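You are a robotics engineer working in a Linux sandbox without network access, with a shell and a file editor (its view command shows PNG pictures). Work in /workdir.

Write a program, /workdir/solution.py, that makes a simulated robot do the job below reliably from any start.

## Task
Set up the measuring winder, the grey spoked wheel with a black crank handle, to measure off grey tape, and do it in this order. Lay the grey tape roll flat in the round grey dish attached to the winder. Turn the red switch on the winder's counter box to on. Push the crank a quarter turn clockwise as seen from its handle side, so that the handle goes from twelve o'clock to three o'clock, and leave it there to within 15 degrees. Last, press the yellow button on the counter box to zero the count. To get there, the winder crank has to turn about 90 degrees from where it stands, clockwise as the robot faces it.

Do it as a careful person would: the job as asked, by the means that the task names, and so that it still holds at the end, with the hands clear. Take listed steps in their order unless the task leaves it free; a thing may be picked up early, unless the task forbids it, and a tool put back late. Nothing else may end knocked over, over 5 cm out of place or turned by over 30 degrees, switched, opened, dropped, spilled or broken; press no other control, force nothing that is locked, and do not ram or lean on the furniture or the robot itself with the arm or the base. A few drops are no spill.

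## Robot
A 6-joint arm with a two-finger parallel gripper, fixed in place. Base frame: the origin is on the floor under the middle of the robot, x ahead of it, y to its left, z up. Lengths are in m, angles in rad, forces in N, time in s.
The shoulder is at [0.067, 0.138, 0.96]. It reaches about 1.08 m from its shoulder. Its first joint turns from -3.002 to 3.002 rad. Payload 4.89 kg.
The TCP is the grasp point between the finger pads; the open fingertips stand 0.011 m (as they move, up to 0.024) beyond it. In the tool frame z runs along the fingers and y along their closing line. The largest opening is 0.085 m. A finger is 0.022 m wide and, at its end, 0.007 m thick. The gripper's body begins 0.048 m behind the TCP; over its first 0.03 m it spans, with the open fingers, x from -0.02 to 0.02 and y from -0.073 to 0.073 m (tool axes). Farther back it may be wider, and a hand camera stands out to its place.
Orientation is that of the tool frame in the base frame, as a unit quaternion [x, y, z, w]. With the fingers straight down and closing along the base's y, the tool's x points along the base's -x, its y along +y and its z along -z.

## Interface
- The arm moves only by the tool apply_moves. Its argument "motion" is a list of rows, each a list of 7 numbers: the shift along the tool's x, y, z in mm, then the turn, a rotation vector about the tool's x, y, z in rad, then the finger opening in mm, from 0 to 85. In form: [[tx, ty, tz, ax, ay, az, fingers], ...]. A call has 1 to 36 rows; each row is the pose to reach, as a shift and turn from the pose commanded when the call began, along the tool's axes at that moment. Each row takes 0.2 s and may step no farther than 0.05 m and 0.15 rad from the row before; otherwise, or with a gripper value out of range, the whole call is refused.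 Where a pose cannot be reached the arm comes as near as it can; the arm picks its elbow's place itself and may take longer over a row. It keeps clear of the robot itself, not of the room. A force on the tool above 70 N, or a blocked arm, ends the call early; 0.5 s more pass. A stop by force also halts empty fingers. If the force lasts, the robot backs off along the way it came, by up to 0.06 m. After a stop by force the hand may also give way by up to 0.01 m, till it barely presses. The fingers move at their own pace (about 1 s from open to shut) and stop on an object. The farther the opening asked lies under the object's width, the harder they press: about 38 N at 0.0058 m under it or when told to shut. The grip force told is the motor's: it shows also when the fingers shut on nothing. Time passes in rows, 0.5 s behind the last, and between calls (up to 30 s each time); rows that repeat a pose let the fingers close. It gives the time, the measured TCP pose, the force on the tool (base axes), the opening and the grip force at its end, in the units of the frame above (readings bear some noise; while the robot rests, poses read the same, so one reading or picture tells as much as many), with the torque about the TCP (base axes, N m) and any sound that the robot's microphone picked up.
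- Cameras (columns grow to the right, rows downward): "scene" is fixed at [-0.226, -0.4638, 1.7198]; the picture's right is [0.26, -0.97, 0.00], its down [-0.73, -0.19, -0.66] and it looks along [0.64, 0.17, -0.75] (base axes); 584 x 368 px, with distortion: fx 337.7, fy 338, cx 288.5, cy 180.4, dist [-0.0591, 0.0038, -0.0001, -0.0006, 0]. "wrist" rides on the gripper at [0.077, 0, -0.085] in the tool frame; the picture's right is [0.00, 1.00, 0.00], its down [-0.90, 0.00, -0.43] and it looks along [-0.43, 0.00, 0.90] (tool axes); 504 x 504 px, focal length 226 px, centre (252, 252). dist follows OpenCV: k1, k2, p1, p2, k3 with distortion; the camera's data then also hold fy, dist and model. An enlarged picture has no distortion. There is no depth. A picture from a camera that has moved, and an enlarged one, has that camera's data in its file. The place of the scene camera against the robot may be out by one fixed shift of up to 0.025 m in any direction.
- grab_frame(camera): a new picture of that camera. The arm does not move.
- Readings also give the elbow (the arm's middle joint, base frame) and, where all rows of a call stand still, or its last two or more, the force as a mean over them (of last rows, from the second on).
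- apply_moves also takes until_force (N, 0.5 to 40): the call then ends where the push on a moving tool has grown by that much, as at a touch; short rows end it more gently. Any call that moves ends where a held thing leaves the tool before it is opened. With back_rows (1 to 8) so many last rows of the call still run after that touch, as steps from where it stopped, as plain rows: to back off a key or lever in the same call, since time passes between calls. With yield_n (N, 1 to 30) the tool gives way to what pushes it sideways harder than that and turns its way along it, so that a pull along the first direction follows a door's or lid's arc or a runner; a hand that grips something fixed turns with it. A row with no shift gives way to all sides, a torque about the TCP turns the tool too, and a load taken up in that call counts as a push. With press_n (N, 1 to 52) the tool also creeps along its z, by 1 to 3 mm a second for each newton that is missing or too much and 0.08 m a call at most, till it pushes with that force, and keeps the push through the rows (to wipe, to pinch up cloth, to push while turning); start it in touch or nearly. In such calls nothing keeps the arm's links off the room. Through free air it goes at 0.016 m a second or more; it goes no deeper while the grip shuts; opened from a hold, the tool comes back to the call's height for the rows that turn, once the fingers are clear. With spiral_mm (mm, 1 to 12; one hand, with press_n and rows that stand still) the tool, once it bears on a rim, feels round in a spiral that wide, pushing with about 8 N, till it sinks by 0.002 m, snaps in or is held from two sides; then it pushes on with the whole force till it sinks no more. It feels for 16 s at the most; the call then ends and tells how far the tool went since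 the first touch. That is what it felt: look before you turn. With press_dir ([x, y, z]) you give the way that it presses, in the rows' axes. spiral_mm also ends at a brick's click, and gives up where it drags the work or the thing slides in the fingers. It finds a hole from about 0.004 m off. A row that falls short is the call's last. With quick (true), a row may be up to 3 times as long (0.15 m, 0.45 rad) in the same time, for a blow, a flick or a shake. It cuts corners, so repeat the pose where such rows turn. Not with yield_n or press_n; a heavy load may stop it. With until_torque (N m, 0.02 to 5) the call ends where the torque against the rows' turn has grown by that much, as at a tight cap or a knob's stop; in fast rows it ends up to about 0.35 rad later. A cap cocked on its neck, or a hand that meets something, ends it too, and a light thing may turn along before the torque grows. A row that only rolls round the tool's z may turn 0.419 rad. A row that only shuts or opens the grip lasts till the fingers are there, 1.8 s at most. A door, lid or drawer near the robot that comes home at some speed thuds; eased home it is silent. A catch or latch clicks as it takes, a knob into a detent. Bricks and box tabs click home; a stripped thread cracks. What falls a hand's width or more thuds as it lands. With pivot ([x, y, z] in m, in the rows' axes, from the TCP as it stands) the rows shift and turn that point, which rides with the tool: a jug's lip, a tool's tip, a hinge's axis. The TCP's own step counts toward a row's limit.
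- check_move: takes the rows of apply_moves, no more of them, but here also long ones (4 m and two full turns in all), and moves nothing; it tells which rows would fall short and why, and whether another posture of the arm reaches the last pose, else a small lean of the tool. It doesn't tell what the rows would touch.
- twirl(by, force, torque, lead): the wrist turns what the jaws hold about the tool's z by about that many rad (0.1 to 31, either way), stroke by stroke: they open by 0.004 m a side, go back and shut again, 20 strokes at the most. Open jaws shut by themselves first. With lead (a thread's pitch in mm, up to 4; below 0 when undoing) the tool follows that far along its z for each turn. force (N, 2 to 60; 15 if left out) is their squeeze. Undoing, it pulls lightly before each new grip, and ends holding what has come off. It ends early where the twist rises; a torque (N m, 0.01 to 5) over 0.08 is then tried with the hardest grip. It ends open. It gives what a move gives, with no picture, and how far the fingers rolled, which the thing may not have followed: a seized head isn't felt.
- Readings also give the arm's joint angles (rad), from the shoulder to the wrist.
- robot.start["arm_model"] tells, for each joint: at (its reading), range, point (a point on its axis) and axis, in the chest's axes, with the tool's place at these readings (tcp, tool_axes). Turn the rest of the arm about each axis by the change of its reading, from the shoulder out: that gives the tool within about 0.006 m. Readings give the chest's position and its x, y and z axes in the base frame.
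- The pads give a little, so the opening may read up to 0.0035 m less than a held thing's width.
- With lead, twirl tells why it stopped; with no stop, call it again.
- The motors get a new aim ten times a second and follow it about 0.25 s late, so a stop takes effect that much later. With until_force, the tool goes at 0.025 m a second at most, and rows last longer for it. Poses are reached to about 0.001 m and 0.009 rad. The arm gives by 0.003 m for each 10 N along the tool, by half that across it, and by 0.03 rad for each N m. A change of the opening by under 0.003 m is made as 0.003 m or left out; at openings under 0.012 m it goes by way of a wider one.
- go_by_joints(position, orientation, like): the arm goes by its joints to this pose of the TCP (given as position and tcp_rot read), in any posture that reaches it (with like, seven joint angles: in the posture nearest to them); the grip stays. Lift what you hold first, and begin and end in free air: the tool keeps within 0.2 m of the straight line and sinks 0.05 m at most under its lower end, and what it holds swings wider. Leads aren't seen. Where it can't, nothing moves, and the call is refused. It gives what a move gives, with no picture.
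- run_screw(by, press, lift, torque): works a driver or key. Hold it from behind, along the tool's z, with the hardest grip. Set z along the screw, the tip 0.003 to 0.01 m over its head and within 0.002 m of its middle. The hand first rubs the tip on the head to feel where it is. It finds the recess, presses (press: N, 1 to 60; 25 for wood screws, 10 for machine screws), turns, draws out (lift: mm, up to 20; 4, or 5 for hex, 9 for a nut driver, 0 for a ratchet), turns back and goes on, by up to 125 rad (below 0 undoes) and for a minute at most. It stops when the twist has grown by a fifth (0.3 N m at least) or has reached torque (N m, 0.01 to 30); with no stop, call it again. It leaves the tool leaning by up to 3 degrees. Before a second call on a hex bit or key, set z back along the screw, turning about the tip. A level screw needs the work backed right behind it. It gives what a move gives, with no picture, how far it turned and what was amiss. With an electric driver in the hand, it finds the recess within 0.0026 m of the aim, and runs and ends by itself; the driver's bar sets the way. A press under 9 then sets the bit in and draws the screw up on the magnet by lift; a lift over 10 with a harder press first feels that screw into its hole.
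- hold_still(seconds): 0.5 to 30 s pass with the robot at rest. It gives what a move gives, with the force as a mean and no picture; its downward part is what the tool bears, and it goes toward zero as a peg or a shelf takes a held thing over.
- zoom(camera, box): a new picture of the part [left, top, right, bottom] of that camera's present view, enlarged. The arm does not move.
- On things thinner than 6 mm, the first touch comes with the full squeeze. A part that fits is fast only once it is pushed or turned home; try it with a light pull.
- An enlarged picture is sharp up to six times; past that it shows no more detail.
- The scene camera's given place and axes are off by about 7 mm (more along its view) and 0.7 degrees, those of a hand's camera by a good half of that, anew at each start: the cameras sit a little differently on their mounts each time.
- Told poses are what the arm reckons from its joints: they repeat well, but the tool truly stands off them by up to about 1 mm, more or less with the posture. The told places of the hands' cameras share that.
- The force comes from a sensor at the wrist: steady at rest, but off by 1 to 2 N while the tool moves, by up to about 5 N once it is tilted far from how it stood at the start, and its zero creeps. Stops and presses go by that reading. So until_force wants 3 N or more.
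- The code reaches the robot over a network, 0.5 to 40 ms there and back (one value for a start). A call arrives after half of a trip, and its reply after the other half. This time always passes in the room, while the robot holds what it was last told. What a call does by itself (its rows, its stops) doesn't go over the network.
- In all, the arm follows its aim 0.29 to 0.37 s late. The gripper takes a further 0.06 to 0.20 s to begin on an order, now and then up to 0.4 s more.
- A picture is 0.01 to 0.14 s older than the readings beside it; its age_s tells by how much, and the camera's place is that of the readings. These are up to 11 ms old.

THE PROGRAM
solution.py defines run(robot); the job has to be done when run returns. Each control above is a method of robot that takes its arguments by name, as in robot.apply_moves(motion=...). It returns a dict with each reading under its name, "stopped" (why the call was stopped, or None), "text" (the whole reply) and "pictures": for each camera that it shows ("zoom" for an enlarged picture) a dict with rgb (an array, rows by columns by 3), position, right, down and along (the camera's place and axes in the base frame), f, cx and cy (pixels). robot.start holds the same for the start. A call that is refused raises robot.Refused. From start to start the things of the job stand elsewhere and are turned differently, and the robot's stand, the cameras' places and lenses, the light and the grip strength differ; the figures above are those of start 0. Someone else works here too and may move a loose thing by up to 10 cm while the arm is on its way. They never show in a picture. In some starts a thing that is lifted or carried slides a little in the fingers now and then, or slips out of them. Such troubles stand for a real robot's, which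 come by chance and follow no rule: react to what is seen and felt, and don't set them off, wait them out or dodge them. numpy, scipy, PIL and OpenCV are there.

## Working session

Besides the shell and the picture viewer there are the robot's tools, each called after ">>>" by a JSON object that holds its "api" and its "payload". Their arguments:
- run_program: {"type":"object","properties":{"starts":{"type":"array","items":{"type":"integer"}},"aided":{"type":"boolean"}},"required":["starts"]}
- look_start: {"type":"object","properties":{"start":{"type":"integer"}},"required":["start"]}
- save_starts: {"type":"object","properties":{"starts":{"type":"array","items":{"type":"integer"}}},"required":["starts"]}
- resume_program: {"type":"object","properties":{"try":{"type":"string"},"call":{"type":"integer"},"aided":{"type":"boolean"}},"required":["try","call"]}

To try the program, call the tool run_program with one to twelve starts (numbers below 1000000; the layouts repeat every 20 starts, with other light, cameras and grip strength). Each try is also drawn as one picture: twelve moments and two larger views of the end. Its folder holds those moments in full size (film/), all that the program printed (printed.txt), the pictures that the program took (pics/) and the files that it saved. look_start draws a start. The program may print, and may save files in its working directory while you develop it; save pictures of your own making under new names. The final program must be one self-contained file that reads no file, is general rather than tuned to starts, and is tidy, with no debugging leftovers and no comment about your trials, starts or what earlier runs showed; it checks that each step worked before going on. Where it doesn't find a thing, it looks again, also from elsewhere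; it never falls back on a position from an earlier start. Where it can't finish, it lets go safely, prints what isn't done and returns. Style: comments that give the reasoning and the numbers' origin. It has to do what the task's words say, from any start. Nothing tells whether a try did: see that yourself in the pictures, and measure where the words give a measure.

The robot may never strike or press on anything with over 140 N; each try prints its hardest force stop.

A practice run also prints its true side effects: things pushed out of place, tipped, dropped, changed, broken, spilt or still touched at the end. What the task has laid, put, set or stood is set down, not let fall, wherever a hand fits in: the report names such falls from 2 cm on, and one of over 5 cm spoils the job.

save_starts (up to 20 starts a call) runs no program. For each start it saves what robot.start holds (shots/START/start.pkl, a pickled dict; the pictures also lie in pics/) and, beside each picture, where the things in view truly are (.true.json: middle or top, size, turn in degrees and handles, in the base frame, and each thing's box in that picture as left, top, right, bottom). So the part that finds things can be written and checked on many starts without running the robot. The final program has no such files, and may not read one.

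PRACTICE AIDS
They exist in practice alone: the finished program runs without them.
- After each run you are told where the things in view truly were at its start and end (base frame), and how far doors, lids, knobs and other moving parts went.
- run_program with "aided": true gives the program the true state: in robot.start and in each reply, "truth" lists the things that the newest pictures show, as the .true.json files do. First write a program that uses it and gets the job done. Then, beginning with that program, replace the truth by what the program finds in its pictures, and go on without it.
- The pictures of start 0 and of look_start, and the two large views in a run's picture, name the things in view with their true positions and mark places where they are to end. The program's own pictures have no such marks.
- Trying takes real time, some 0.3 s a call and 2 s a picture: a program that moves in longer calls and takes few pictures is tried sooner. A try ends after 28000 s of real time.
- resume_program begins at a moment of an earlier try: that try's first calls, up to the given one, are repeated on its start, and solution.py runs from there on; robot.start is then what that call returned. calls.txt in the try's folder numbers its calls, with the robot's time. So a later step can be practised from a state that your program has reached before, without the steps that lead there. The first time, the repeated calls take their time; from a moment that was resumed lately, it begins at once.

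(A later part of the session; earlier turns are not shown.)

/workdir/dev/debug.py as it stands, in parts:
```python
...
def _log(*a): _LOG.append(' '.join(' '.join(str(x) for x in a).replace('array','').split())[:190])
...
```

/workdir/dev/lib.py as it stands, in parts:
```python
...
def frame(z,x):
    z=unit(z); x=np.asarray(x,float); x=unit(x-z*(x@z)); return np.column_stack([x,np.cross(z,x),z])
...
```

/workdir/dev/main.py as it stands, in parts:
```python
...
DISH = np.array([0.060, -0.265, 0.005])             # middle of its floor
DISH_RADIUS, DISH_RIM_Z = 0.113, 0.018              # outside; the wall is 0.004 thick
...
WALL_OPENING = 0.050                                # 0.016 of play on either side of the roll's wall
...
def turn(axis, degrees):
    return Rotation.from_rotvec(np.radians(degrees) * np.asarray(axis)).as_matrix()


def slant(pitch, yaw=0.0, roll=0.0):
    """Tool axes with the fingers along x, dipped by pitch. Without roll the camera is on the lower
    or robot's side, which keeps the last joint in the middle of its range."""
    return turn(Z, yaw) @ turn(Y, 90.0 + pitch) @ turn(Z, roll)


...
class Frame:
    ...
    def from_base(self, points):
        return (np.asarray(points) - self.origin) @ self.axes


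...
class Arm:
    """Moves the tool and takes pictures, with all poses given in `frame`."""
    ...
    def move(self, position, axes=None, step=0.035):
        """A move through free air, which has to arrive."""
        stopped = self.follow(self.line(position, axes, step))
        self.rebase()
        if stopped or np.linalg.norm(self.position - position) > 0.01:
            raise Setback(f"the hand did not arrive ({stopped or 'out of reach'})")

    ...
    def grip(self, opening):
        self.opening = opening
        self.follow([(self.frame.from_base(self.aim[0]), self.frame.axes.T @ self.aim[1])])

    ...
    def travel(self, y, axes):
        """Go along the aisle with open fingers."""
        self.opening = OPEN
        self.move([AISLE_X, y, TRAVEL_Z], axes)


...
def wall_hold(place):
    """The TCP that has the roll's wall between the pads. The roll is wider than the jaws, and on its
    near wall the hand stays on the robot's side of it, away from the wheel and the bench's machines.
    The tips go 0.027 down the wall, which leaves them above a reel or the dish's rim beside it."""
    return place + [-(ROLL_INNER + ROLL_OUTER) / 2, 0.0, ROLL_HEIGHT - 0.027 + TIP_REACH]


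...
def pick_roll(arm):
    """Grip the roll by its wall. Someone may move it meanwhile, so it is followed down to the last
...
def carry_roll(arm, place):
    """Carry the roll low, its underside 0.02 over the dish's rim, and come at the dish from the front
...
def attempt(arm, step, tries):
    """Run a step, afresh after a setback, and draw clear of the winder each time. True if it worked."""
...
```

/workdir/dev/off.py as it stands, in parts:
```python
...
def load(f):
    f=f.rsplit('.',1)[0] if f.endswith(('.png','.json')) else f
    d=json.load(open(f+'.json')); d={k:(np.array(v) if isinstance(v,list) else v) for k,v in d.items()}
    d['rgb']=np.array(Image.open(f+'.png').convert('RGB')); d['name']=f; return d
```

View /tmp/m.png

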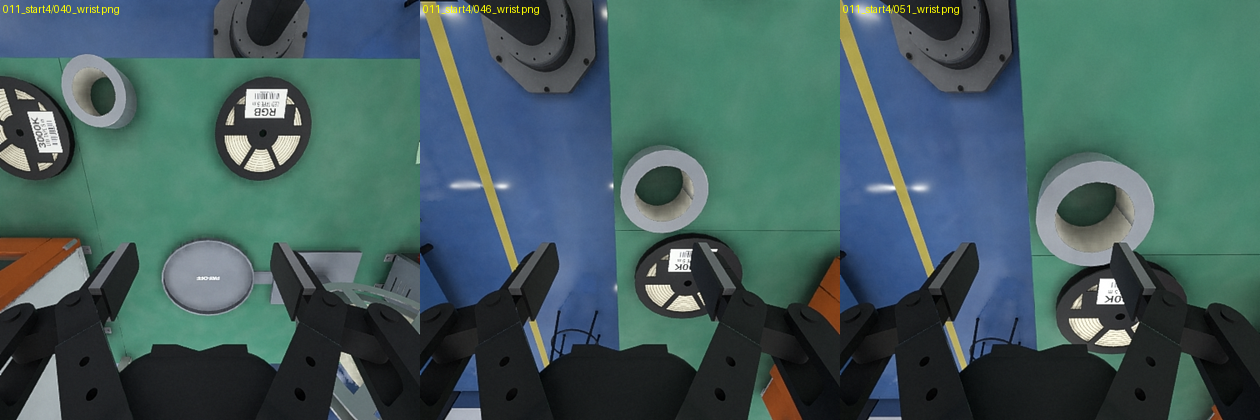

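View /workdir/runs/011_start4/film.png

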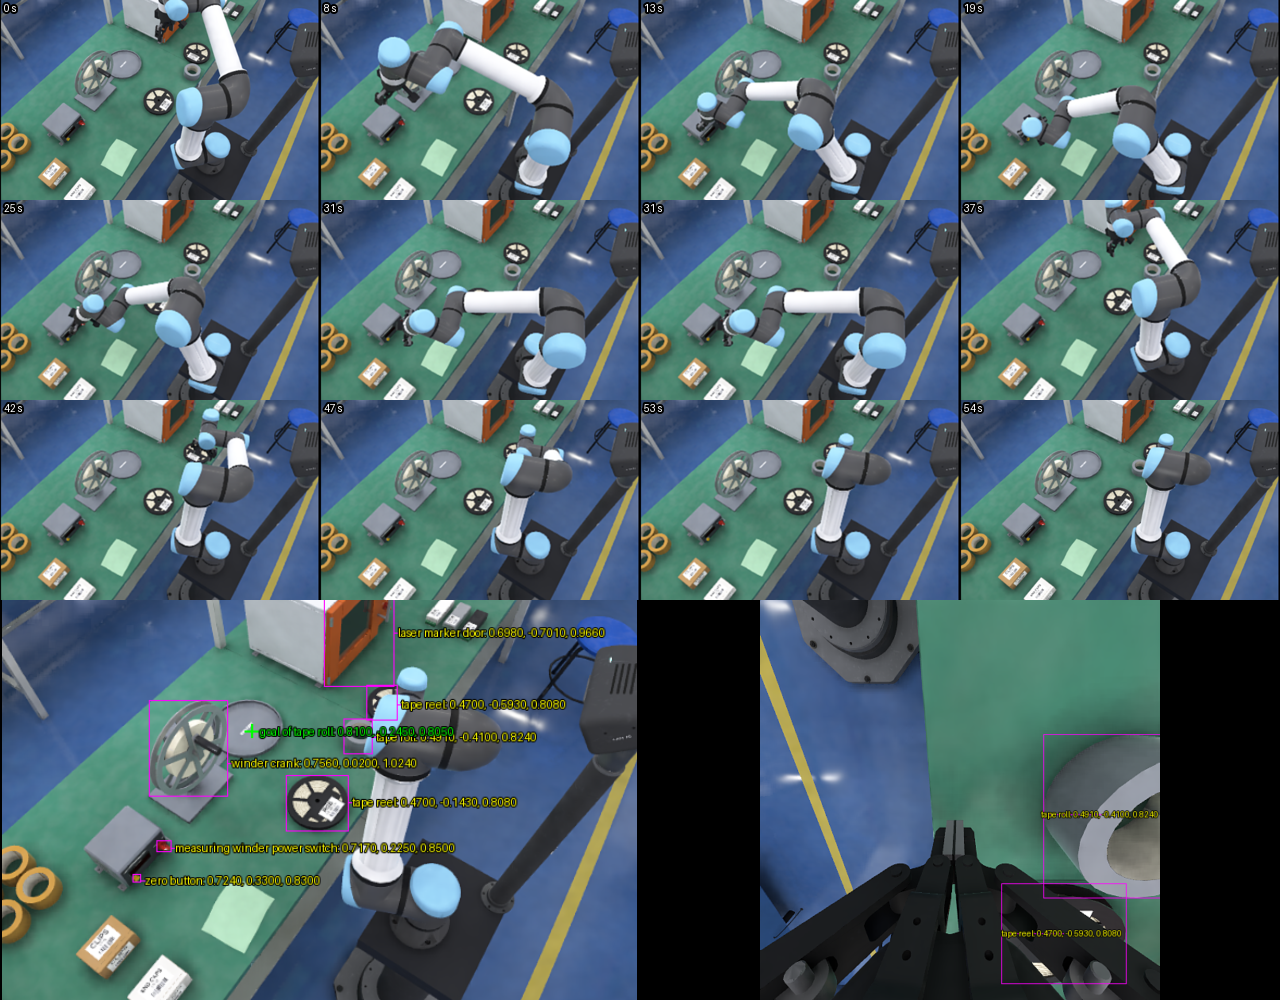

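```bash
cd /workdir && cat > dev/scen.py <<'EOF'

# ---- scenario: leave the roll on the dish's rim at several places, then recover
def _run(robot):
    arm=Arm(robot); attempt(arm,measure_winder,3)
    for r,a in ((0.113,180),(0.085,200),(0.135,170),(0.10,265),(0.125,240),(0.075,150)):
        def misplace(arm,_):
            try:
                place=pick_roll(arm); carry_roll(arm,place)
                tgt=DISH+r*turn(Z,a)@X; tgt[2]=DISH_RIM_Z+0.02
                arm.move(wall_hold(tgt),step=0.015)
            finally:
                arm.grip(WALL_OPENING); arm.move(arm.position+0.1*Z)
        attempt(arm,misplace,4)
        arm.travel(DISH[1],slant(95)); 
        robot.hold_still(seconds=1); t=robot.grab_frame(camera='wrist')['truth']
        for q in t:
            if q['name']=='tape roll' and abs(arm.frame.from_base(q['centre'])[1]+0.2)<0.4: print('SCEN',r,a,arm.frame.from_base(q['centre']).round(3),q.get('tilt')); _log('SCEN',arm.frame.from_base(q['centre']).round(3),q.get('tilt'))
        print(attempt(arm,lay_roll,3))
EOF
cat dev/main.py dev/debug.py dev/scen.py > solution.py; python3 -c "
import json;d=json.load(open('shots/4/pics/000_scene.true.json'));print([x for x in (d if isinstance(d,list) else d.get('things',d)) if 'roll' in str(x)][:2])"
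```

```text
[{'name': 'tape roll', 'centre': [0.412, -0.425, 0.824], 'size': [0.1, 0.095, 0.048], 'yaw': 28.0, 'tilt': 0, 'foot_top_z': [0.8, 0.848], 'box': [336, 116, 368, 149]}]
```

>>> {"api": "run_program", "payload": {"starts": [4], "aided": true}}

```text
start 4: the program ran to its end; ended at 520 s after 383 calls; force stops 0; side effects: none; picture: runs/012_start4/film.png
truly, at the start (base frame, m): tape roll middle [0.412, -0.425, 0.824], turned 28.0 degrees; pay-off dish top [0.81, -0.245, 0.805], turned -90.0 degrees; measuring winder power switch middle [0.717, 0.225, 0.85], turned to 0.0 degrees (shut 0.0, open 70.0); winder crank middle [0.756, 0.02, 1.024], turned to 0.0 degrees (shut 0.0, open 360.0); zero button middle [0.724, 0.33, 0.83], slid to -0.0 (shut 0.0, open 0.004); tape reel middle [0.47, -0.143, 0.808], turned -90.0 degrees
truly, at the end (base frame, m): tape roll middle [0.807, -0.246, 0.829], turned -27.0 degrees; pay-off dish top [0.81, -0.245, 0.805], turned -90.0 degrees; measuring winder power switch middle [0.717, 0.225, 0.85], turned to 0.0 degrees (shut 0.0, open 70.0); winder crank middle [0.756, 0.02, 1.024], turned to 0.0 degrees (shut 0.0, open 360.0); zero button middle [0.724, 0.33, 0.83], slid to -0.0 (shut 0.0, open 0.004); tape reel middle [0.47, -0.143, 0.808], turned -90.0 degrees
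truly, parts that move: measuring winder power switch turns from 0 (shut) to 70 (open) degrees: 0 at the start, 0 to 0 on the way, 0 at the end; winder crank turns from 0 (shut) to 360 (open) degrees: 0 at the start, 0 to 0 on the way, 0 at the end; zero button slides from 0 (shut) to 4 (open) mm: -0 at the start, -0 to -0 on the way, -0 at the end; laser marker door turns from 0 (shut) to 110 (open) degrees: 0 at the start, 0 to 0 on the way, 0 at the end
SCEN 0.113 180 [-0.066 -0.276  0.036] 14
True
SCEN 0.085 200 [-0.018 -0.294  0.038] 11
Setback: the tape roll is no longer where it was seen.
True
SCEN 0.135 170 [-0.071 -0.24   0.034] 13
True
SCEN 0.1 265 [ 0.05  -0.365  0.04 ] 0
True
SCEN 0.125 240 [-0.001 -0.373  0.036] 14
True
SCEN 0.075 150 [-0.005 -0.225  0.037] 10
True
frame [ 0.7491  0.0194  0.8003 -0.1699] mount [ 3.3  0.8 -0.9  5.  -0.3  2.6] fmax 3.9
```

```bash
cd /workdir && grep -n -E "find_roll|SCEN|stopped| w 0.0[0-3]" runs/012_start4/log.txt | cut -c1-200 | head -150
```

```text
41:>> find_roll (([-0.3351, -0.443 , 0.005 ]), ([ 0.4127, -0.4226, 0.8053]))
46:>> find_roll (([-0.3359, -0.4459, -0. ]), ([ 0.4118, -0.4255, 0.8003]))
50:>> find_roll (([-0.3361, -0.446 , -0. ]), ([ 0.4116, -0.4256, 0.8003]))
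54:46 apply 53.8 [-377.5 -446.3 44.7] F [-0.1 0.6 0.5] M [-0.09 -0.01 0. ] w 0.0187 26.9
55:47 apply 55.0 [-377.7 -445.9 81.9] F [-0.7 -0.1 -0.6] M [ 0.03 -0.06 0. ] w 0.0187 26.6
56:48 apply 58.2 [-377.5 -265.2 84. ] F [-0.2 -0.1 0.1] M [ 0.02 -0.02 0. ] w 0.0187 26.5
57:49 apply 64.2 [ 18.2 -263.7 83.1] F [-0.9 0.4 -0.7] M [-0.05 -0.1 -0.01] w 0.0187 26.9
58:50 apply 66.4 [ -94.1 -265.3 82.7] F [-0.2 -0. -0.7] M [ 0. -0.01 -0.01] w 0.0187 27.0
66:SCEN [-0.066 -0.276 0.036] 14
69:>> find_roll (([-0.0756, -0.277 , 0.0183]), ([ 0.6727, -0.2574, 0.8187]))
74:>> find_roll (([-0.0698, -0.2779, 0.0094]), ([ 0.6784, -0.2582, 0.8097]))
78:>> find_roll (([-0.071 , -0.2767, 0.0101]), ([ 0.6773, -0.2571, 0.8104]))
82:74 apply 97.0 [-112.6 -277.6 56.4] F [-0.7 -0.6 2.8] M [ 0.03 -0.25 -0.01] w 0.0216 27.4
83:75 apply 98.0 [-112.6 -277.1 83.8] F [-0. 0.5 -0.3] M [-0.06 0.03 0.01] w 0.018 27.0
84:76 apply 98.8 [-112.6 -265.2 82.4] F [-0.6 -0.6 -0.5] M [ 0.09 -0.07 0. ] w 0.018 26.8
85:77 apply 101.1 [ 19.2 -264.2 82.8] F [-0.6 0.1 -0.8] M [-0.02 -0.06 0. ] w 0.018 26.9
86:78 apply 104.4 [ 19.5 -264.8 62.3] F [-0.4 -0.2 0.4] M [ 0.03 -0.02 0. ] w 0.018 26.9 {'stopped': "stopped in row 14: the force on the tool changed by as much as was asked; the commanded pos
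91:>> find_roll (([ 0.06 , -0.266, 0.005]), ([ 0.8083, -0.2467, 0.8053]))
97:>> find_roll (([ 0.0549, -0.2668, 0.01 ]), ([ 0.8032, -0.2475, 0.8103]))
102:>> find_roll (([ 0.06 , -0.2661, 0.005 ]), ([ 0.8083, -0.2469, 0.8053]))
106:>> find_roll (([ 0.0598, -0.2658, 0.005 ]), ([ 0.8081, -0.2465, 0.8053]))
110:102 apply 136.8 [ 18.7 -266.7 49.5] F [-0.5 -0. 0.5] M [ 0. -0.09 0.01] w 0.018 26.7
111:103 apply 138.0 [ 18.9 -266.7 83. ] F [-0.4 0.1 -0.3] M [ 0.01 -0.03 -0.02] w 0.018 27.0
112:104 apply 138.8 [ 17.6 -265. 82.8] F [0.3 0. 0.1] M [-0. 0.05 -0.01] w 0.018 27.2
113:105 apply 139.7 [ 19.1 -265.1 82.4] F [-0.6 0.4 0.3] M [-0.05 -0.05 -0.01] w 0.018 27.1
114:106 apply 141.5 [ -61.3 -293.7 83.4] F [0.3 0.4 0.5] M [-0.05 0.07 -0.02] w 0.018 27.1
122:SCEN [-0.018 -0.294 0.038] 11
125:>> find_roll (([-0.0105, -0.2943, 0.0101]), ([ 0.7377, -0.2748, 0.8104]))
130:>> find_roll (([-0.012 , -0.2932, 0.0098]), ([ 0.7362, -0.2737, 0.8101]))
134:>> find_roll None
142:>> find_roll (([ 0.0499, -0.2397, 0.01 ]), ([ 0.7983, -0.2204, 0.8103]))
147:>> find_roll (([ 0.0544, -0.2382, 0.005 ]), ([ 0.8028, -0.2189, 0.8053]))
151:>> find_roll (([ 0.0546, -0.2382, 0.005 ]), ([ 0.803 , -0.2189, 0.8053]))
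155:147 apply 195.7 [ 13.1 -238.1 50.2] F [-0.4 0.2 1.3] M [-0.05 -0.07 -0.01] w 0.0194 26.8
156:148 apply 196.9 [ 12.8 -238.1 83.7] F [ 0.2 0.4 -0.1] M [-0.03 0.06 -0.02] w 0.0194 26.3
157:149 apply 197.9 [ 13. -265.3 82.3] F [-0.2 0.5 -0.2] M [-0.06 0.01 -0.01] w 0.0194 26.8
158:150 apply 198.7 [ 19.1 -264.9 83.4] F [-0.4 0.7 0.4] M [-0.1 -0.04 0. ] w 0.0194 27.0
159:151 apply 203.3 [ 18.9 -264.7 50.1] F [-1. 0.1 1.7] M [ 0.05 -0.08 0.01] w 0.0194 26.7 {'stopped': "stopped in row 20: the force on the tool changed by as much as was asked; the commanded po
164:>> find_roll (([ 0.0579, -0.2669, 0.01 ]), ([ 0.8062, -0.2477, 0.8103]))
170:>> find_roll (([ 0.0549, -0.2663, 0.01 ]), ([ 0.8032, -0.247 , 0.8103]))
175:>> find_roll (([ 0.0589, -0.2658, 0.005 ]), ([ 0.8072, -0.2465, 0.8053]))
179:>> find_roll (([ 0.059, -0.266, 0.005]), ([ 0.8073, -0.2467, 0.8053]))
183:175 apply 235.7 [ 18.3 -266.3 50. ] F [-0.6 0.6 1.1] M [-0.06 -0.07 -0.01] w 0.0194 27.2
184:176 apply 236.9 [ 18.1 -266.3 83.5] F [-0.3 0.7 0.1] M [-0.08 -0.03 -0.01] w 0.0194 26.8
185:177 apply 237.7 [ 18.1 -264.7 83. ] F [-0.4 0.3 0.1] M [-0.03 -0.04 -0.01] w 0.0194 26.7
186:178 apply 238.5 [ 18.1 -264.8 82.8] F [-0.3 0.3 0.2] M [-0.01 -0.02 -0.01] w 0.0194 26.8
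187:179 apply 240.9 [-113.6 -242. 82.4] F [0.1 0.2 0. ] M [-0.01 0.04 -0.01] w 0.0187 27.2
195:SCEN [-0.071 -0.24 0.034] 13
198:>> find_roll (([-0.0766, -0.2414, 0.0097]), ([ 0.6718, -0.2218, 0.81 ]))
203:>> find_roll (([-0.0767, -0.2409, 0.0096]), ([ 0.6717, -0.2212, 0.8099]))
207:>> find_roll (([-0.077 , -0.2415, 0.0099]), ([ 0.6714, -0.2218, 0.8103]))
211:203 apply 271.2 [-118.1 -241.4 55.7] F [-0.2 -0.3 2.4] M [ 0.01 -0.2 -0.03] w 0.0212 26.2
212:204 apply 272.2 [-118.7 -240.9 83.2] F [-0.4 0.3 -0.2] M [-0.03 -0.03 -0.01] w 0.0184 26.9
213:205 apply 273.2 [-118. -265.5 82.3] F [-0.5 0.6 -0.4] M [-0.08 -0.03 -0.02] w 0.018 27.0
214:206 apply 275.9 [ 19.4 -264.5 83.5] F [-0.7 -0.1 0.2] M [ 0.02 -0.07 -0.01] w 0.018 18.7
215:207 apply 278.5 [ 19.5 -265.3 68.5] F [-0.6 -0. 0.7] M [-0.04 -0.12 0. ] w 0.0169 27.0 {'stopped': "stopped in row 11: the force on the tool changed by as much as was asked; the commanded po
220:>> find_roll (([ 0.0582, -0.2676, 0.01 ]), ([ 0.8065, -0.2484, 0.8103]))
226:>> find_roll (([ 0.0553, -0.2666, 0.01 ]), ([ 0.8036, -0.2474, 0.8103]))
231:>> find_roll (([ 0.0594, -0.2653, 0.005 ]), ([ 0.8077, -0.2461, 0.8053]))
235:>> find_roll (([ 0.0594, -0.2658, 0.005 ]), ([ 0.8077, -0.2466, 0.8053]))
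239:231 apply 310.6 [ 18.2 -266.4 49.7] F [-0.2 1.1 1.6] M [-0.15 -0.01 -0.01] w 0.0173 26.4
240:232 apply 311.8 [ 17.9 -266.2 82.9] F [-0.4 0.6 0.3] M [-0.08 -0.03 -0.02] w 0.0173 27.0
241:233 apply 312.6 [ 18.3 -264.7 82.5] F [-0.6 -0. 0.5] M [ 0. -0.07 -0.01] w 0.0173 26.4
242:234 apply 313.4 [ 18.9 -265.9 83.3] F [-0.3 0.3 0.6] M [-0.02 -0.02 -0.01] w 0.0173 27.0
243:235 apply 315.4 [ 9.9 -364.5 82.9] F [-0.3 0.2 0.5] M [-0.04 -0.02 -0.02] w 0.0173 26.4
251:SCEN [ 0.05 -0.365 0.04 ] 0
254:>> find_roll (([ 0.0494, -0.3668, 0.016 ]), ([ 0.7974, -0.3475, 0.8163]))
259:>> find_roll (([ 0.0497, -0.3652, 0.016 ]), ([ 0.7977, -0.3459, 0.8163]))
263:>> find_roll (([ 0.0498, -0.3657, 0.016 ]), ([ 0.7978, -0.3465, 0.8163]))
267:259 apply 347.1 [ 9.1 -365.9 60.9] F [-0.5 0.3 1.3] M [-0.06 -0.1 -0.01] w 0.0166 27.1
268:260 apply 348.0 [ 8.5 -365.7 82.5] F [-0.2 0.3 0.1] M [-0.03 -0.01 -0.02] w 0.0166 26.6
269:261 apply 350.1 [ 9.2 -264.9 82.7] F [0.3 0.4 0.4] M [-0.03 0.05 0. ] w 0.0166 26.7
270:262 apply 350.9 [ 18.9 -265.6 82.6] F [-0.4 0.5 -0.3] M [-0.06 -0.03 -0.02] w 0.0166 26.7
271:263 apply 355.4 [ 18.7 -265.8 49.9] F [-0. 0.6 1.4] M [-0.07 0.03 0. ] w 0.0166 26.6 {'stopped': "stopped in row 20: the force on the tool changed by as much as was asked; the commanded pose
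276:>> find_roll (([ 0.0582, -0.2663, 0.005 ]), ([ 0.8065, -0.2471, 0.8053]))
282:>> find_roll (([ 0.0543, -0.2671, 0.01 ]), ([ 0.8026, -0.2478, 0.8103]))
287:>> find_roll (([ 0.0577, -0.2677, 0.01 ]), ([ 0.806 , -0.2485, 0.8103]))
291:>> find_roll (([ 0.0587, -0.2662, 0.005 ]), ([ 0.807 , -0.247 , 0.8053]))
295:287 apply 388.3 [ 17.8 -266.5 49.6] F [-0.2 0.3 1.3] M [-0.01 -0.04 -0.02] w 0.0166 26.8
296:288 apply 389.5 [ 17.3 -266. 82.7] F [-0.3 -0. 0.1] M [ 0.01 -0.02 -0.02] w 0.0166 26.6
297:289 apply 390.3 [ 17.6 -264.7 83.3] F [-0. 0.2 0. ] M [-0.02 0.02 -0.02] w 0.0166 26.6
298:290 apply 391.1 [ 18.1 -265.7 83.1] F [ 0.4 -0.2 0.3] M [ 0.04 0.08 -0.01] w 0.0166 26.8
299:291 apply 393.5 [ -43.3 -373.5 82.4] F [-0.2 0.4 0.4] M [-0.06 0.02 -0.01] w 0.0166 26.7
307:SCEN [-0.001 -0.373 0.036] 14
310:>> find_roll (([-0.0034, -0.3803, 0.0099]), ([ 0.7446, -0.3608, 0.8102]))
315:>> find_roll (([-0.0041, -0.3791, 0.0093]), ([ 0.7438, -0.3597, 0.8096]))
319:>> find_roll (([-0.004 , -0.3795, 0.0093]), ([ 0.744 , -0.36 , 0.8097]))
323:315 apply 424.7 [ -44.6 -380.9 56.8] F [-0.6 -0. 3.9] M [-0.11 -0.37 -0.1 ] w 0.0187 27.4
324:316 apply 425.7 [ -45.4 -379.9 83.3] F [-0.5 0.6 -0.2] M [-0.07 -0.03 -0.02] w 0.018 26.8
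325:317 apply 427.9 [ -44.2 -264.4 82.4] F [-0.4 -0.1 0.1] M [ 0.03 -0.03 0. ] w 0.0176 26.6
326:318 apply 429.5 [ 18.6 -265.4 83.5] F [-1. -0. -0.5] M [-0.01 -0.12 -0.01] w 0.0176 26.9
327:319 apply 432.9 [ 19.2 -265.7 61.8] F [-0.9 0.8 0.6] M [-0.12 -0.15 -0.01] w 0.0176 26.8 {'stopped': "stopped in row 14: the force on the tool changed by as much as was asked; the commanded 
332:>> find_roll (([ 0.0545, -0.2655, 0.005 ]), ([ 0.8028, -0.2462, 0.8053]))
338:>> find_roll (([ 0.0501, -0.2667, 0.01 ]), ([ 0.7984, -0.2474, 0.8103]))
343:>> find_roll (([ 0.0546, -0.2662, 0.005 ]), ([ 0.8029, -0.247 , 0.8053]))
347:>> find_roll (([ 0.0546, -0.2662, 0.005 ]), ([ 0.8029, -0.2469, 0.8053]))
351:343 apply 465.1 [ 13.4 -266.3 50.6] F [-0.5 1.1 1.5] M [-0.12 -0.08 0.01] w 0.0169 26.4
352:344 apply 466.3 [ 13.2 -266.3 82.7] F [-0.4 1. -0.4] M [-0.13 -0.03 -0.02] w 0.0169 26.5
353:345 apply 467.1 [ 13.6 -264.6 83.5] F [-0.1 0.8 -0.3] M [-0.11 0.01 -0.02] w 0.0169 26.7
354:346 apply 467.9 [ 18.9 -265. 82.4] F [-0.6 0.9 -0.5] M [-0.11 -0.05 -0.01] w 0.0169 27.2
355:347 apply 469.7 [ -45.9 -227.5 83.9] F [-0.5 0.4 -0.2] M [-0.05 -0.04 0. ] w 0.0169 26.8
363:SCEN [-0.005 -0.225 0.037] 10
366:>> find_roll (([ 0.0007, -0.2294, 0.0097]), ([ 0.7491, -0.21 , 0.81 ]))
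371:>> find_roll (([-0.0017, -0.228 , 0.0098]), ([ 0.7467, -0.2086, 0.8101]))
375:>> find_roll (([-0.0012, -0.2277, 0.0097]), ([ 0.7472, -0.2083, 0.81 ]))
379:371 apply 501.0 [ -42.1 -228. 54.3] F [0.3 0.8 0.8] M [-0.1 0.06 -0.01] w 0.0191 27.0
380:372 apply 502.0 [ -42.5 -227.9 83.6] F [-0.6 1. -0.4] M [-0.12 -0.05 -0.02] w 0.0191 27.6
381:373 apply 503.1 [ -42.6 -265.3 82.9] F [-0.1 0.5 -0.2] M [-0.08 0.03 -0.02] w 0.0191 26.7
382:374 apply 504.8 [ 18.9 -264.7 83.1] F [-0.1 0.9 0.2] M [-0.12 0.01 -0.01] w 0.0191 27.1
383:375 apply 509.9 [ 19. -265.4 43.3] F [-0.2 0.7 0.9] M [-0.1 -0.02 -0.02] w 0.0187 26.7 {'stopped': "stopped in row 23: the force on the tool changed by as much as was asked; the commanded po
388:>> find_roll (([ 0.0595, -0.266 , 0.005 ]), ([ 0.8078, -0.2468, 0.8053]))
```

```bash
cd /workdir && cat dev/main.py dev/debug.py > solution.py
```

```text
(no output)
```

>>> {"api": "run_program", "payload": {"starts": [0,1,2,3,5,6,7,8,9,10]}}

```text
start 0: the program ran to its end; ended at 177 s after 125 calls; force stops 0; side effects: none; picture: runs/013_start0/film.png
truly, at the start (base frame, m): tape roll middle [0.151, -0.491, 0.824], turned -23.0 degrees; pay-off dish top [0.4, -0.675, 0.805], turned -135.0 degrees; measuring winder power switch middle [0.666, -0.277, 0.85], turned to 0.0 degrees (shut 0.0, open 70.0); winder crank middle [0.548, -0.449, 1.024], turned to 0.0 degrees (shut 0.0, open 360.0); zero button middle [0.745, -0.208, 0.83], slid to -0.0 (shut 0.0, open 0.004)
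truly, at the end (base frame, m): tape roll middle [0.4, -0.675, 0.829], turned -24.0 degrees; measuring winder power switch middle [0.666, -0.277, 0.85], turned to 70.0 degrees (shut 0.0, open 70.0); winder crank middle [0.546, -0.452, 1.02], turned to 89.3 degrees (shut 0.0, open 360.0); zero button middle [0.745, -0.208, 0.83], slid to -0.0 (shut 0.0, open 0.004); wiping cloth middle [0.496, -0.075, 0.801], its own corners [[0.492, 0.03, 0.801], [0.397, -0.096, 0.801], [0.497, -0.176, 0.801], [0.592, -0.049, 0.801]], 100% lying open; parts box middle [0.693, 0.085, 0.83], turned -135.0 degrees; parts box middle [0.813, -0.035, 0.83], turned -135.0 degrees
truly, parts that move: measuring winder power switch turns from 0 (shut) to 70 (open) degrees: 0 at the start, 0 to 70 on the way, 70 at the end; winder crank turns from 0 (shut) to 360 (open) degrees: 0 at the start, 0 to 89.3 on the way, 89.3 at the end; zero button slides from 0 (shut) to 4 (open) mm: -0 at the start, -0 to 4 on the way, -0 at the end
Setback: the tape roll is no longer where it was seen.
The winder is set up.
frame [  0.5446  -0.4459   0.7996 -44.9332] mount [ 3.9 -0.8  0.4  7.9 -1.6  5.9] fmax 24.0

start 1: the program ran to its end; ended at 163 s after 114 calls; force stops 0; side effects: none; picture: runs/013_start1/film.png
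truly, at the start (base frame, m): tape roll middle [0.321, -0.492, 0.824], turned -17.0 degrees; pay-off dish top [0.435, -0.781, 0.805], turned -135.0 degrees; measuring winder power switch middle [0.701, -0.383, 0.85], turned to 0.0 degrees (shut 0.0, open 70.0); winder crank middle [0.584, -0.556, 1.024], turned to 0.0 degrees (shut 0.0, open 360.0); zero button middle [0.781, -0.314, 0.83], slid to -0.0 (shut 0.0, open 0.004)
truly, at the end (base frame, m): tape roll middle [0.432, -0.778, 0.829], turned -20.0 degrees; measuring winder power switch middle [0.701, -0.383, 0.85], turned to 70.0 degrees (shut 0.0, open 70.0); winder crank middle [0.581, -0.558, 1.02], turned to 90.6 degrees (shut 0.0, open 360.0); zero button middle [0.781, -0.314, 0.83], slid to -0.0 (shut 0.0, open 0.004); wiping cloth middle [0.531, -0.181, 0.801], its own corners [[0.527, -0.076, 0.801], [0.433, -0.202, 0.801], [0.533, -0.282, 0.801], [0.627, -0.155, 0.801]], 100% lying open; parts box middle [0.849, -0.141, 0.83], turned -135.0 degrees; tape reel middle [0.403, -0.332, 0.808], turned -135.0 degrees
truly, parts that move: measuring winder power switch turns from 0 (shut) to 70 (open) degrees: 0 at the start, 0 to 70 on the way, 70 at the end; winder crank turns from 0 (shut) to 360 (open) degrees: 0 at the start, 0 to 90.6 on the way, 90.6 at the end; zero button slides from 0 (shut) to 4 (open) mm: -0 at the start, -0 to 4 on the way, -0 at the end
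Setback: the hand did not arrive (out of reach).
The winder is set up.
frame [  0.5778  -0.5501   0.7988 -45.2593] mount [-1.7  3.4 -0.1 -3.2 -4.   1.4] fmax 13.9

start 2: the program ran to its end; ended at 162 s after 113 calls; force stops 0; side effects: none; picture: runs/013_start2/film.png
truly, at the start (base frame, m): tape roll middle [0.32, -0.511, 0.824], turned -77.0 degrees; pay-off dish top [0.4, -0.675, 0.805], turned -135.0 degrees; measuring winder power switch middle [0.666, -0.277, 0.85], turned to 0.0 degrees (shut 0.0, open 70.0); winder crank middle [0.548, -0.449, 1.024], turned to 0.0 degrees (shut 0.0, open 360.0)
truly, at the end (base frame, m): tape roll middle [0.398, -0.673, 0.829], turned -78.0 degrees; measuring winder power switch middle [0.666, -0.277, 0.85], turned to 70.0 degrees (shut 0.0, open 70.0); winder crank middle [0.546, -0.452, 1.02], turned to 89.8 degrees (shut 0.0, open 360.0); zero button middle [0.745, -0.208, 0.83], slid to -0.0 (shut 0.0, open 0.004); wiping cloth middle [0.496, -0.075, 0.801], its own corners [[0.492, 0.03, 0.801], [0.397, -0.096, 0.801], [0.497, -0.176, 0.801], [0.592, -0.049, 0.801]], 100% lying open; parts box middle [0.693, 0.085, 0.83], turned -135.0 degrees; parts box middle [0.813, -0.035, 0.83], turned -135.0 degrees
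truly, parts that move: measuring winder power switch turns from 0 (shut) to 70 (open) degrees: 0 at the start, 0 to 70 on the way, 70 at the end; winder crank turns from 0 (shut) to 360 (open) degrees: 0 at the start, 0 to 89.8 on the way, 89.8 at the end; zero button slides from 0 (shut) to 4 (open) mm: -0 at the start, -0 to 4 on the way, -0 at the end
The winder is set up.
frame [  0.5433  -0.4447   0.8    -45.2463] mount [-4.6  3.2  3.8  1.4 -2.6 -1.2] fmax 20.5

start 3: the program ran to its end; ended at 160 s after 110 calls; force stops 0; side effects: none; picture: runs/013_start3/film.png
truly, at the start (base frame, m): tape roll middle [0.29, -0.628, 0.824], turned 32.0 degrees; pay-off dish top [0.435, -0.781, 0.805], turned -135.0 degrees; measuring winder power switch middle [0.701, -0.383, 0.85], turned to 0.0 degrees (shut 0.0, open 70.0); winder crank middle [0.584, -0.556, 1.024], turned to 0.0 degrees (shut 0.0, open 360.0); zero button middle [0.781, -0.314, 0.83], slid to -0.0 (shut 0.0, open 0.004); tape reel middle [0.397, -0.338, 0.808], turned -135.0 degrees
truly, at the end (base frame, m): tape roll middle [0.435, -0.78, 0.829], turned 32.0 degrees; measuring winder power switch middle [0.701, -0.383, 0.85], turned to 70.0 degrees (shut 0.0, open 70.0); winder crank middle [0.581, -0.558, 1.02], turned to 90.7 degrees (shut 0.0, open 360.0); zero button middle [0.781, -0.314, 0.83], slid to -0.0 (shut 0.0, open 0.004); wiping cloth middle [0.531, -0.181, 0.801], its own corners [[0.527, -0.076, 0.801], [0.433, -0.202, 0.801], [0.533, -0.282, 0.801], [0.627, -0.155, 0.801]], 100% lying open; parts box middle [0.849, -0.141, 0.83], turned -135.0 degrees; tape reel middle [0.397, -0.338, 0.808], turned -135.0 degrees
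truly, parts that move: measuring winder power switch turns from 0 (shut) to 70 (open) degrees: 0 at the start, 0 to 70 on the way, 70 at the end; winder crank turns from 0 (shut) to 360 (open) degrees: 0 at the start, 0 to 90.7 on the way, 90.7 at the end; zero button slides from 0 (shut) to 4 (open) mm: -0 at the start, -0 to 4 on the way, -0 at the end
The winder is set up.
frame [  0.5805  -0.5517   0.7994 -44.8757] mount [-3.3  0.6 -5.2 -7.4 -6.   5.8] fmax 18.9

start 5: the program ran to its end; ended at 3 s after 3 calls; force stops 0; side effects: none; picture: runs/013_start5/film.png
truly, at the start (base frame, m): tape roll middle [0.069, -0.617, 0.824], turned 28.0 degrees; pay-off dish top [0.364, -0.711, 0.805], turned -135.0 degrees; measuring winder power switch middle [0.631, -0.313, 0.85], turned to 0.0 degrees (shut 0.0, open 70.0); winder crank middle [0.513, -0.485, 1.024], turned to 0.0 degrees (shut 0.0, open 360.0); zero button middle [0.71, -0.243, 0.83], slid to -0.0 (shut 0.0, open 0.004)
truly, at the end (base frame, m): tape roll middle [0.069, -0.617, 0.824], turned 28.0 degrees; pay-off dish top [0.364, -0.711, 0.805], turned -135.0 degrees; measuring winder power switch middle [0.631, -0.313, 0.85], turned to 0.0 degrees (shut 0.0, open 70.0); winder crank middle [0.513, -0.485, 1.024], turned to 0.0 degrees (shut 0.0, open 360.0); zero button middle [0.71, -0.243, 0.83], slid to -0.0 (shut 0.0, open 0.004)
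truly, parts that move: measuring winder power switch turns from 0 (shut) to 70 (open) degrees: 0 at the start, 0 to 0 on the way, 0 at the end; winder crank turns from 0 (shut) to 360 (open) degrees: 0 at the start, 0 to 0 on the way, 0 at the end; zero button slides from 0 (shut) to 4 (open) mm: -0 at the start, -0 to -0 on the way, -0 at the end
Setback: the hand did not arrive (out of reach).
Setback: the hand did not arrive (out of reach).
Setback: the hand did not arrive (out of reach).
Not done: find the winder, lay the tape roll in the dish, turn the switch on, push the crank a quarter turn, zero the count.
frame [0. 0. 0. 0.] mount [0. 0. 0. 0. 0. 0.] fmax 0.7

start 6: the program ran to its end; ended at 3 s after 3 calls; force stops 0; side effects: none; picture: runs/013_start6/film.png
truly, at the start (base frame, m): tape roll middle [0.221, -0.745, 0.824], turned -85.0 degrees; pay-off dish top [0.47, -0.746, 0.805], turned -135.0 degrees; measuring winder power switch middle [0.737, -0.348, 0.85], turned to 0.0 degrees (shut 0.0, open 70.0); winder crank middle [0.619, -0.52, 1.024], turned to 0.0 degrees (shut 0.0, open 360.0); tape reel middle [0.247, -0.489, 0.808], turned -135.0 degrees
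truly, at the end (base frame, m): tape roll middle [0.221, -0.745, 0.824], turned -85.0 degrees; pay-off dish top [0.47, -0.746, 0.805], turned -135.0 degrees; measuring winder power switch middle [0.737, -0.348, 0.85], turned to 0.0 degrees (shut 0.0, open 70.0); winder crank middle [0.619, -0.52, 1.024], turned to 0.0 degrees (shut 0.0, open 360.0)
truly, parts that move: measuring winder power switch turns from 0 (shut) to 70 (open) degrees: 0 at the start, 0 to 0 on the way, 0 at the end; winder crank turns from 0 (shut) to 360 (open) degrees: 0 at the start, 0 to 0 on the way, 0 at the end
Setback: the hand did not arrive (out of reach).
Setback: the hand did not arrive (out of reach).
Setback: the hand did not arrive (out of reach).
Not done: find the winder, lay the tape roll in the dish, turn the switch on, push the crank a quarter turn, zero the count.
frame [0. 0. 0. 0.] mount [0. 0. 0. 0. 0. 0.] fmax 0.4

start 7: the program ran to its end; ended at 158 s after 110 calls; force stops 0; side effects: none; picture: runs/013_start7/film.png
truly, at the start (base frame, m): tape roll middle [0.178, -0.663, 0.824], turned -34.0 degrees; pay-off dish top [0.4, -0.746, 0.805], turned -135.0 degrees; measuring winder power switch middle [0.666, -0.348, 0.85], turned to 0.0 degrees (shut 0.0, open 70.0); winder crank middle [0.548, -0.52, 1.024], turned to 0.0 degrees (shut 0.0, open 360.0); zero button middle [0.745, -0.279, 0.83], slid to -0.0 (shut 0.0, open 0.004); tape reel middle [0.23, -0.435, 0.808], turned -135.0 degrees
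truly, at the end (base frame, m): tape roll middle [0.399, -0.746, 0.829], turned -33.0 degrees; measuring winder power switch middle [0.666, -0.348, 0.85], turned to 70.0 degrees (shut 0.0, open 70.0); winder crank middle [0.546, -0.523, 1.02], turned to 90.0 degrees (shut 0.0, open 360.0); zero button middle [0.745, -0.279, 0.83], slid to -0.0 (shut 0.0, open 0.004); wiping cloth middle [0.496, -0.145, 0.801], its own corners [[0.492, -0.04, 0.801], [0.397, -0.167, 0.801], [0.497, -0.247, 0.801], [0.592, -0.12, 0.801]], 100% lying open; parts box middle [0.693, 0.014, 0.83], turned -135.0 degrees; parts box middle [0.813, -0.106, 0.83], turned -135.0 degrees
truly, parts that move: measuring winder power switch turns from 0 (shut) to 70 (open) degrees: 0 at the start, 0 to 70 on the way, 70 at the end; winder crank turns from 0 (shut) to 360 (open) degrees: 0 at the start, 0 to 90 on the way, 90 at the end; zero button slides from 0 (shut) to 4 (open) mm: -0 at the start, -0 to 4 on the way, -0 at the end; laser marker door turns from 0 (shut) to 110 (open) degrees: 0 at the start, 0 to 0 on the way, 0 at the end
The winder is set up.
frame [  0.5449  -0.5156   0.8004 -44.9744] mount [-1.6  1.4 -3.7  1.9  0.7  6.2] fmax 20.2

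start 8: the program ran to its end; ended at 159 s after 110 calls; force stops 0; side effects: none; picture: runs/013_start8/film.png
truly, at the start (base frame, m): tape roll middle [0.198, -0.668, 0.824], turned 52.0 degrees; pay-off dish top [0.4, -0.675, 0.805], turned -135.0 degrees; measuring winder power switch middle [0.666, -0.277, 0.85], turned to 0.0 degrees (shut 0.0, open 70.0); winder crank middle [0.548, -0.449, 1.024], turned to 0.0 degrees (shut 0.0, open 360.0)
truly, at the end (base frame, m): tape roll middle [0.398, -0.674, 0.829], turned 53.0 degrees; measuring winder power switch middle [0.666, -0.277, 0.85], turned to 70.0 degrees (shut 0.0, open 70.0); winder crank middle [0.546, -0.452, 1.02], turned to 89.8 degrees (shut 0.0, open 360.0); zero button middle [0.745, -0.208, 0.83], slid to -0.0 (shut 0.0, open 0.004); wiping cloth middle [0.496, -0.075, 0.801], its own corners [[0.492, 0.03, 0.801], [0.397, -0.096, 0.801], [0.497, -0.176, 0.801], [0.592, -0.049, 0.801]], 100% lying open; parts box middle [0.693, 0.085, 0.83], turned -135.0 degrees; parts box middle [0.813, -0.035, 0.83], turned -135.0 degrees
truly, parts that move: measuring winder power switch turns from 0 (shut) to 70 (open) degrees: 0 at the start, 0 to 70 on the way, 70 at the end; winder crank turns from 0 (shut) to 360 (open) degrees: 0 at the start, 0 to 89.8 on the way, 89.8 at the end; zero button slides from 0 (shut) to 4 (open) mm: -0 at the start, -0 to 4 on the way, -0 at the end; laser marker door turns from 0 (shut) to 110 (open) degrees: 0 at the start, 0 to 0 on the way, 0 at the end
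The winder is set up.
frame [  0.5435  -0.4448   0.7987 -45.0897] mount [ 0.8 -1.3  5.8  7.4  2.2  2.6] fmax 21.7

start 9: the program ran to its end; ended at 3 s after 3 calls; force stops 0; side effects: none; picture: runs/013_start9/film.png
truly, at the start (base frame, m): tape roll middle [0.042, -0.598, 0.824], turned 24.0 degrees; pay-off dish top [0.4, -0.675, 0.805], turned -135.0 degrees; measuring winder power switch middle [0.666, -0.277, 0.85], turned to 0.0 degrees (shut 0.0, open 70.0); winder crank middle [0.548, -0.449, 1.024], turned to 0.0 degrees (shut 0.0, open 360.0)
truly, at the end (base frame, m): tape roll middle [0.042, -0.598, 0.824], turned 24.0 degrees; pay-off dish top [0.4, -0.675, 0.805], turned -135.0 degrees; measuring winder power switch middle [0.666, -0.277, 0.85], turned to 0.0 degrees (shut 0.0, open 70.0); winder crank middle [0.548, -0.449, 1.024], turned to 0.0 degrees (shut 0.0, open 360.0)
truly, parts that move: measuring winder power switch turns from 0 (shut) to 70 (open) degrees: 0 at the start, 0 to 0 on the way, 0 at the end; winder crank turns from 0 (shut) to 360 (open) degrees: 0 at the start, 0 to 0 on the way, 0 at the end
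Setback: the hand did not arrive (out of reach).
Setback: the hand did not arrive (out of reach).
Setback: the hand did not arrive (out of reach).
Not done: find the winder, lay the tape roll in the dish, turn the switch on, push the crank a quarter turn, zero the count.
frame [0. 0. 0. 0.] mount [0. 0. 0. 0. 0. 0.] fmax 0.8

start 10: the program ran to its end; ended at 161 s after 110 calls; force stops 0; side effects: none; picture: runs/013_start10/film.png
truly, at the start (base frame, m): tape roll middle [0.092, -0.59, 0.824], turned -7.0 degrees; pay-off dish top [0.364, -0.711, 0.805], turned -135.0 degrees; measuring winder power switch middle [0.631, -0.313, 0.85], turned to 0.0 degrees (shut 0.0, open 70.0); winder crank middle [0.513, -0.485, 1.024], turned to 0.0 degrees (shut 0.0, open 360.0)
truly, at the end (base frame, m): tape roll middle [0.364, -0.709, 0.829], turned -6.0 degrees; measuring winder power switch middle [0.631, -0.313, 0.85], turned to 70.0 degrees (shut 0.0, open 70.0); winder crank middle [0.51, -0.488, 1.02], turned to 90.7 degrees (shut 0.0, open 360.0); zero button middle [0.71, -0.243, 0.83], slid to -0.0 (shut 0.0, open 0.004); wiping cloth middle [0.46, -0.11, 0.801], its own corners [[0.457, -0.005, 0.801], [0.362, -0.132, 0.801], [0.462, -0.211, 0.801], [0.557, -0.085, 0.801]], 100% lying open; parts box middle [0.658, 0.049, 0.83], turned -135.0 degrees; parts box middle [0.778, -0.071, 0.83], turned -135.0 degrees
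truly, parts that move: measuring winder power switch turns from 0 (shut) to 70 (open) degrees: 0 at the start, 0 to 70 on the way, 70 at the end; winder crank turns from 0 (shut) to 360 (open) degrees: 0 at the start, 0 to 90.7 on the way, 90.7 at the end; zero button slides from 0 (shut) to 4 (open) mm: -0 at the start, -0 to 4 on the way, -0 at the end; laser marker door turns from 0 (shut) to 110 (open) degrees: 0 at the start, 0 to 0 on the way, 0 at the end
The winder is set up.
frame [  0.5096  -0.4802   0.7996 -45.0243] mount [-2.4  1.6  6.5  8.1 -0.7  1.9] fmax 22.0
```

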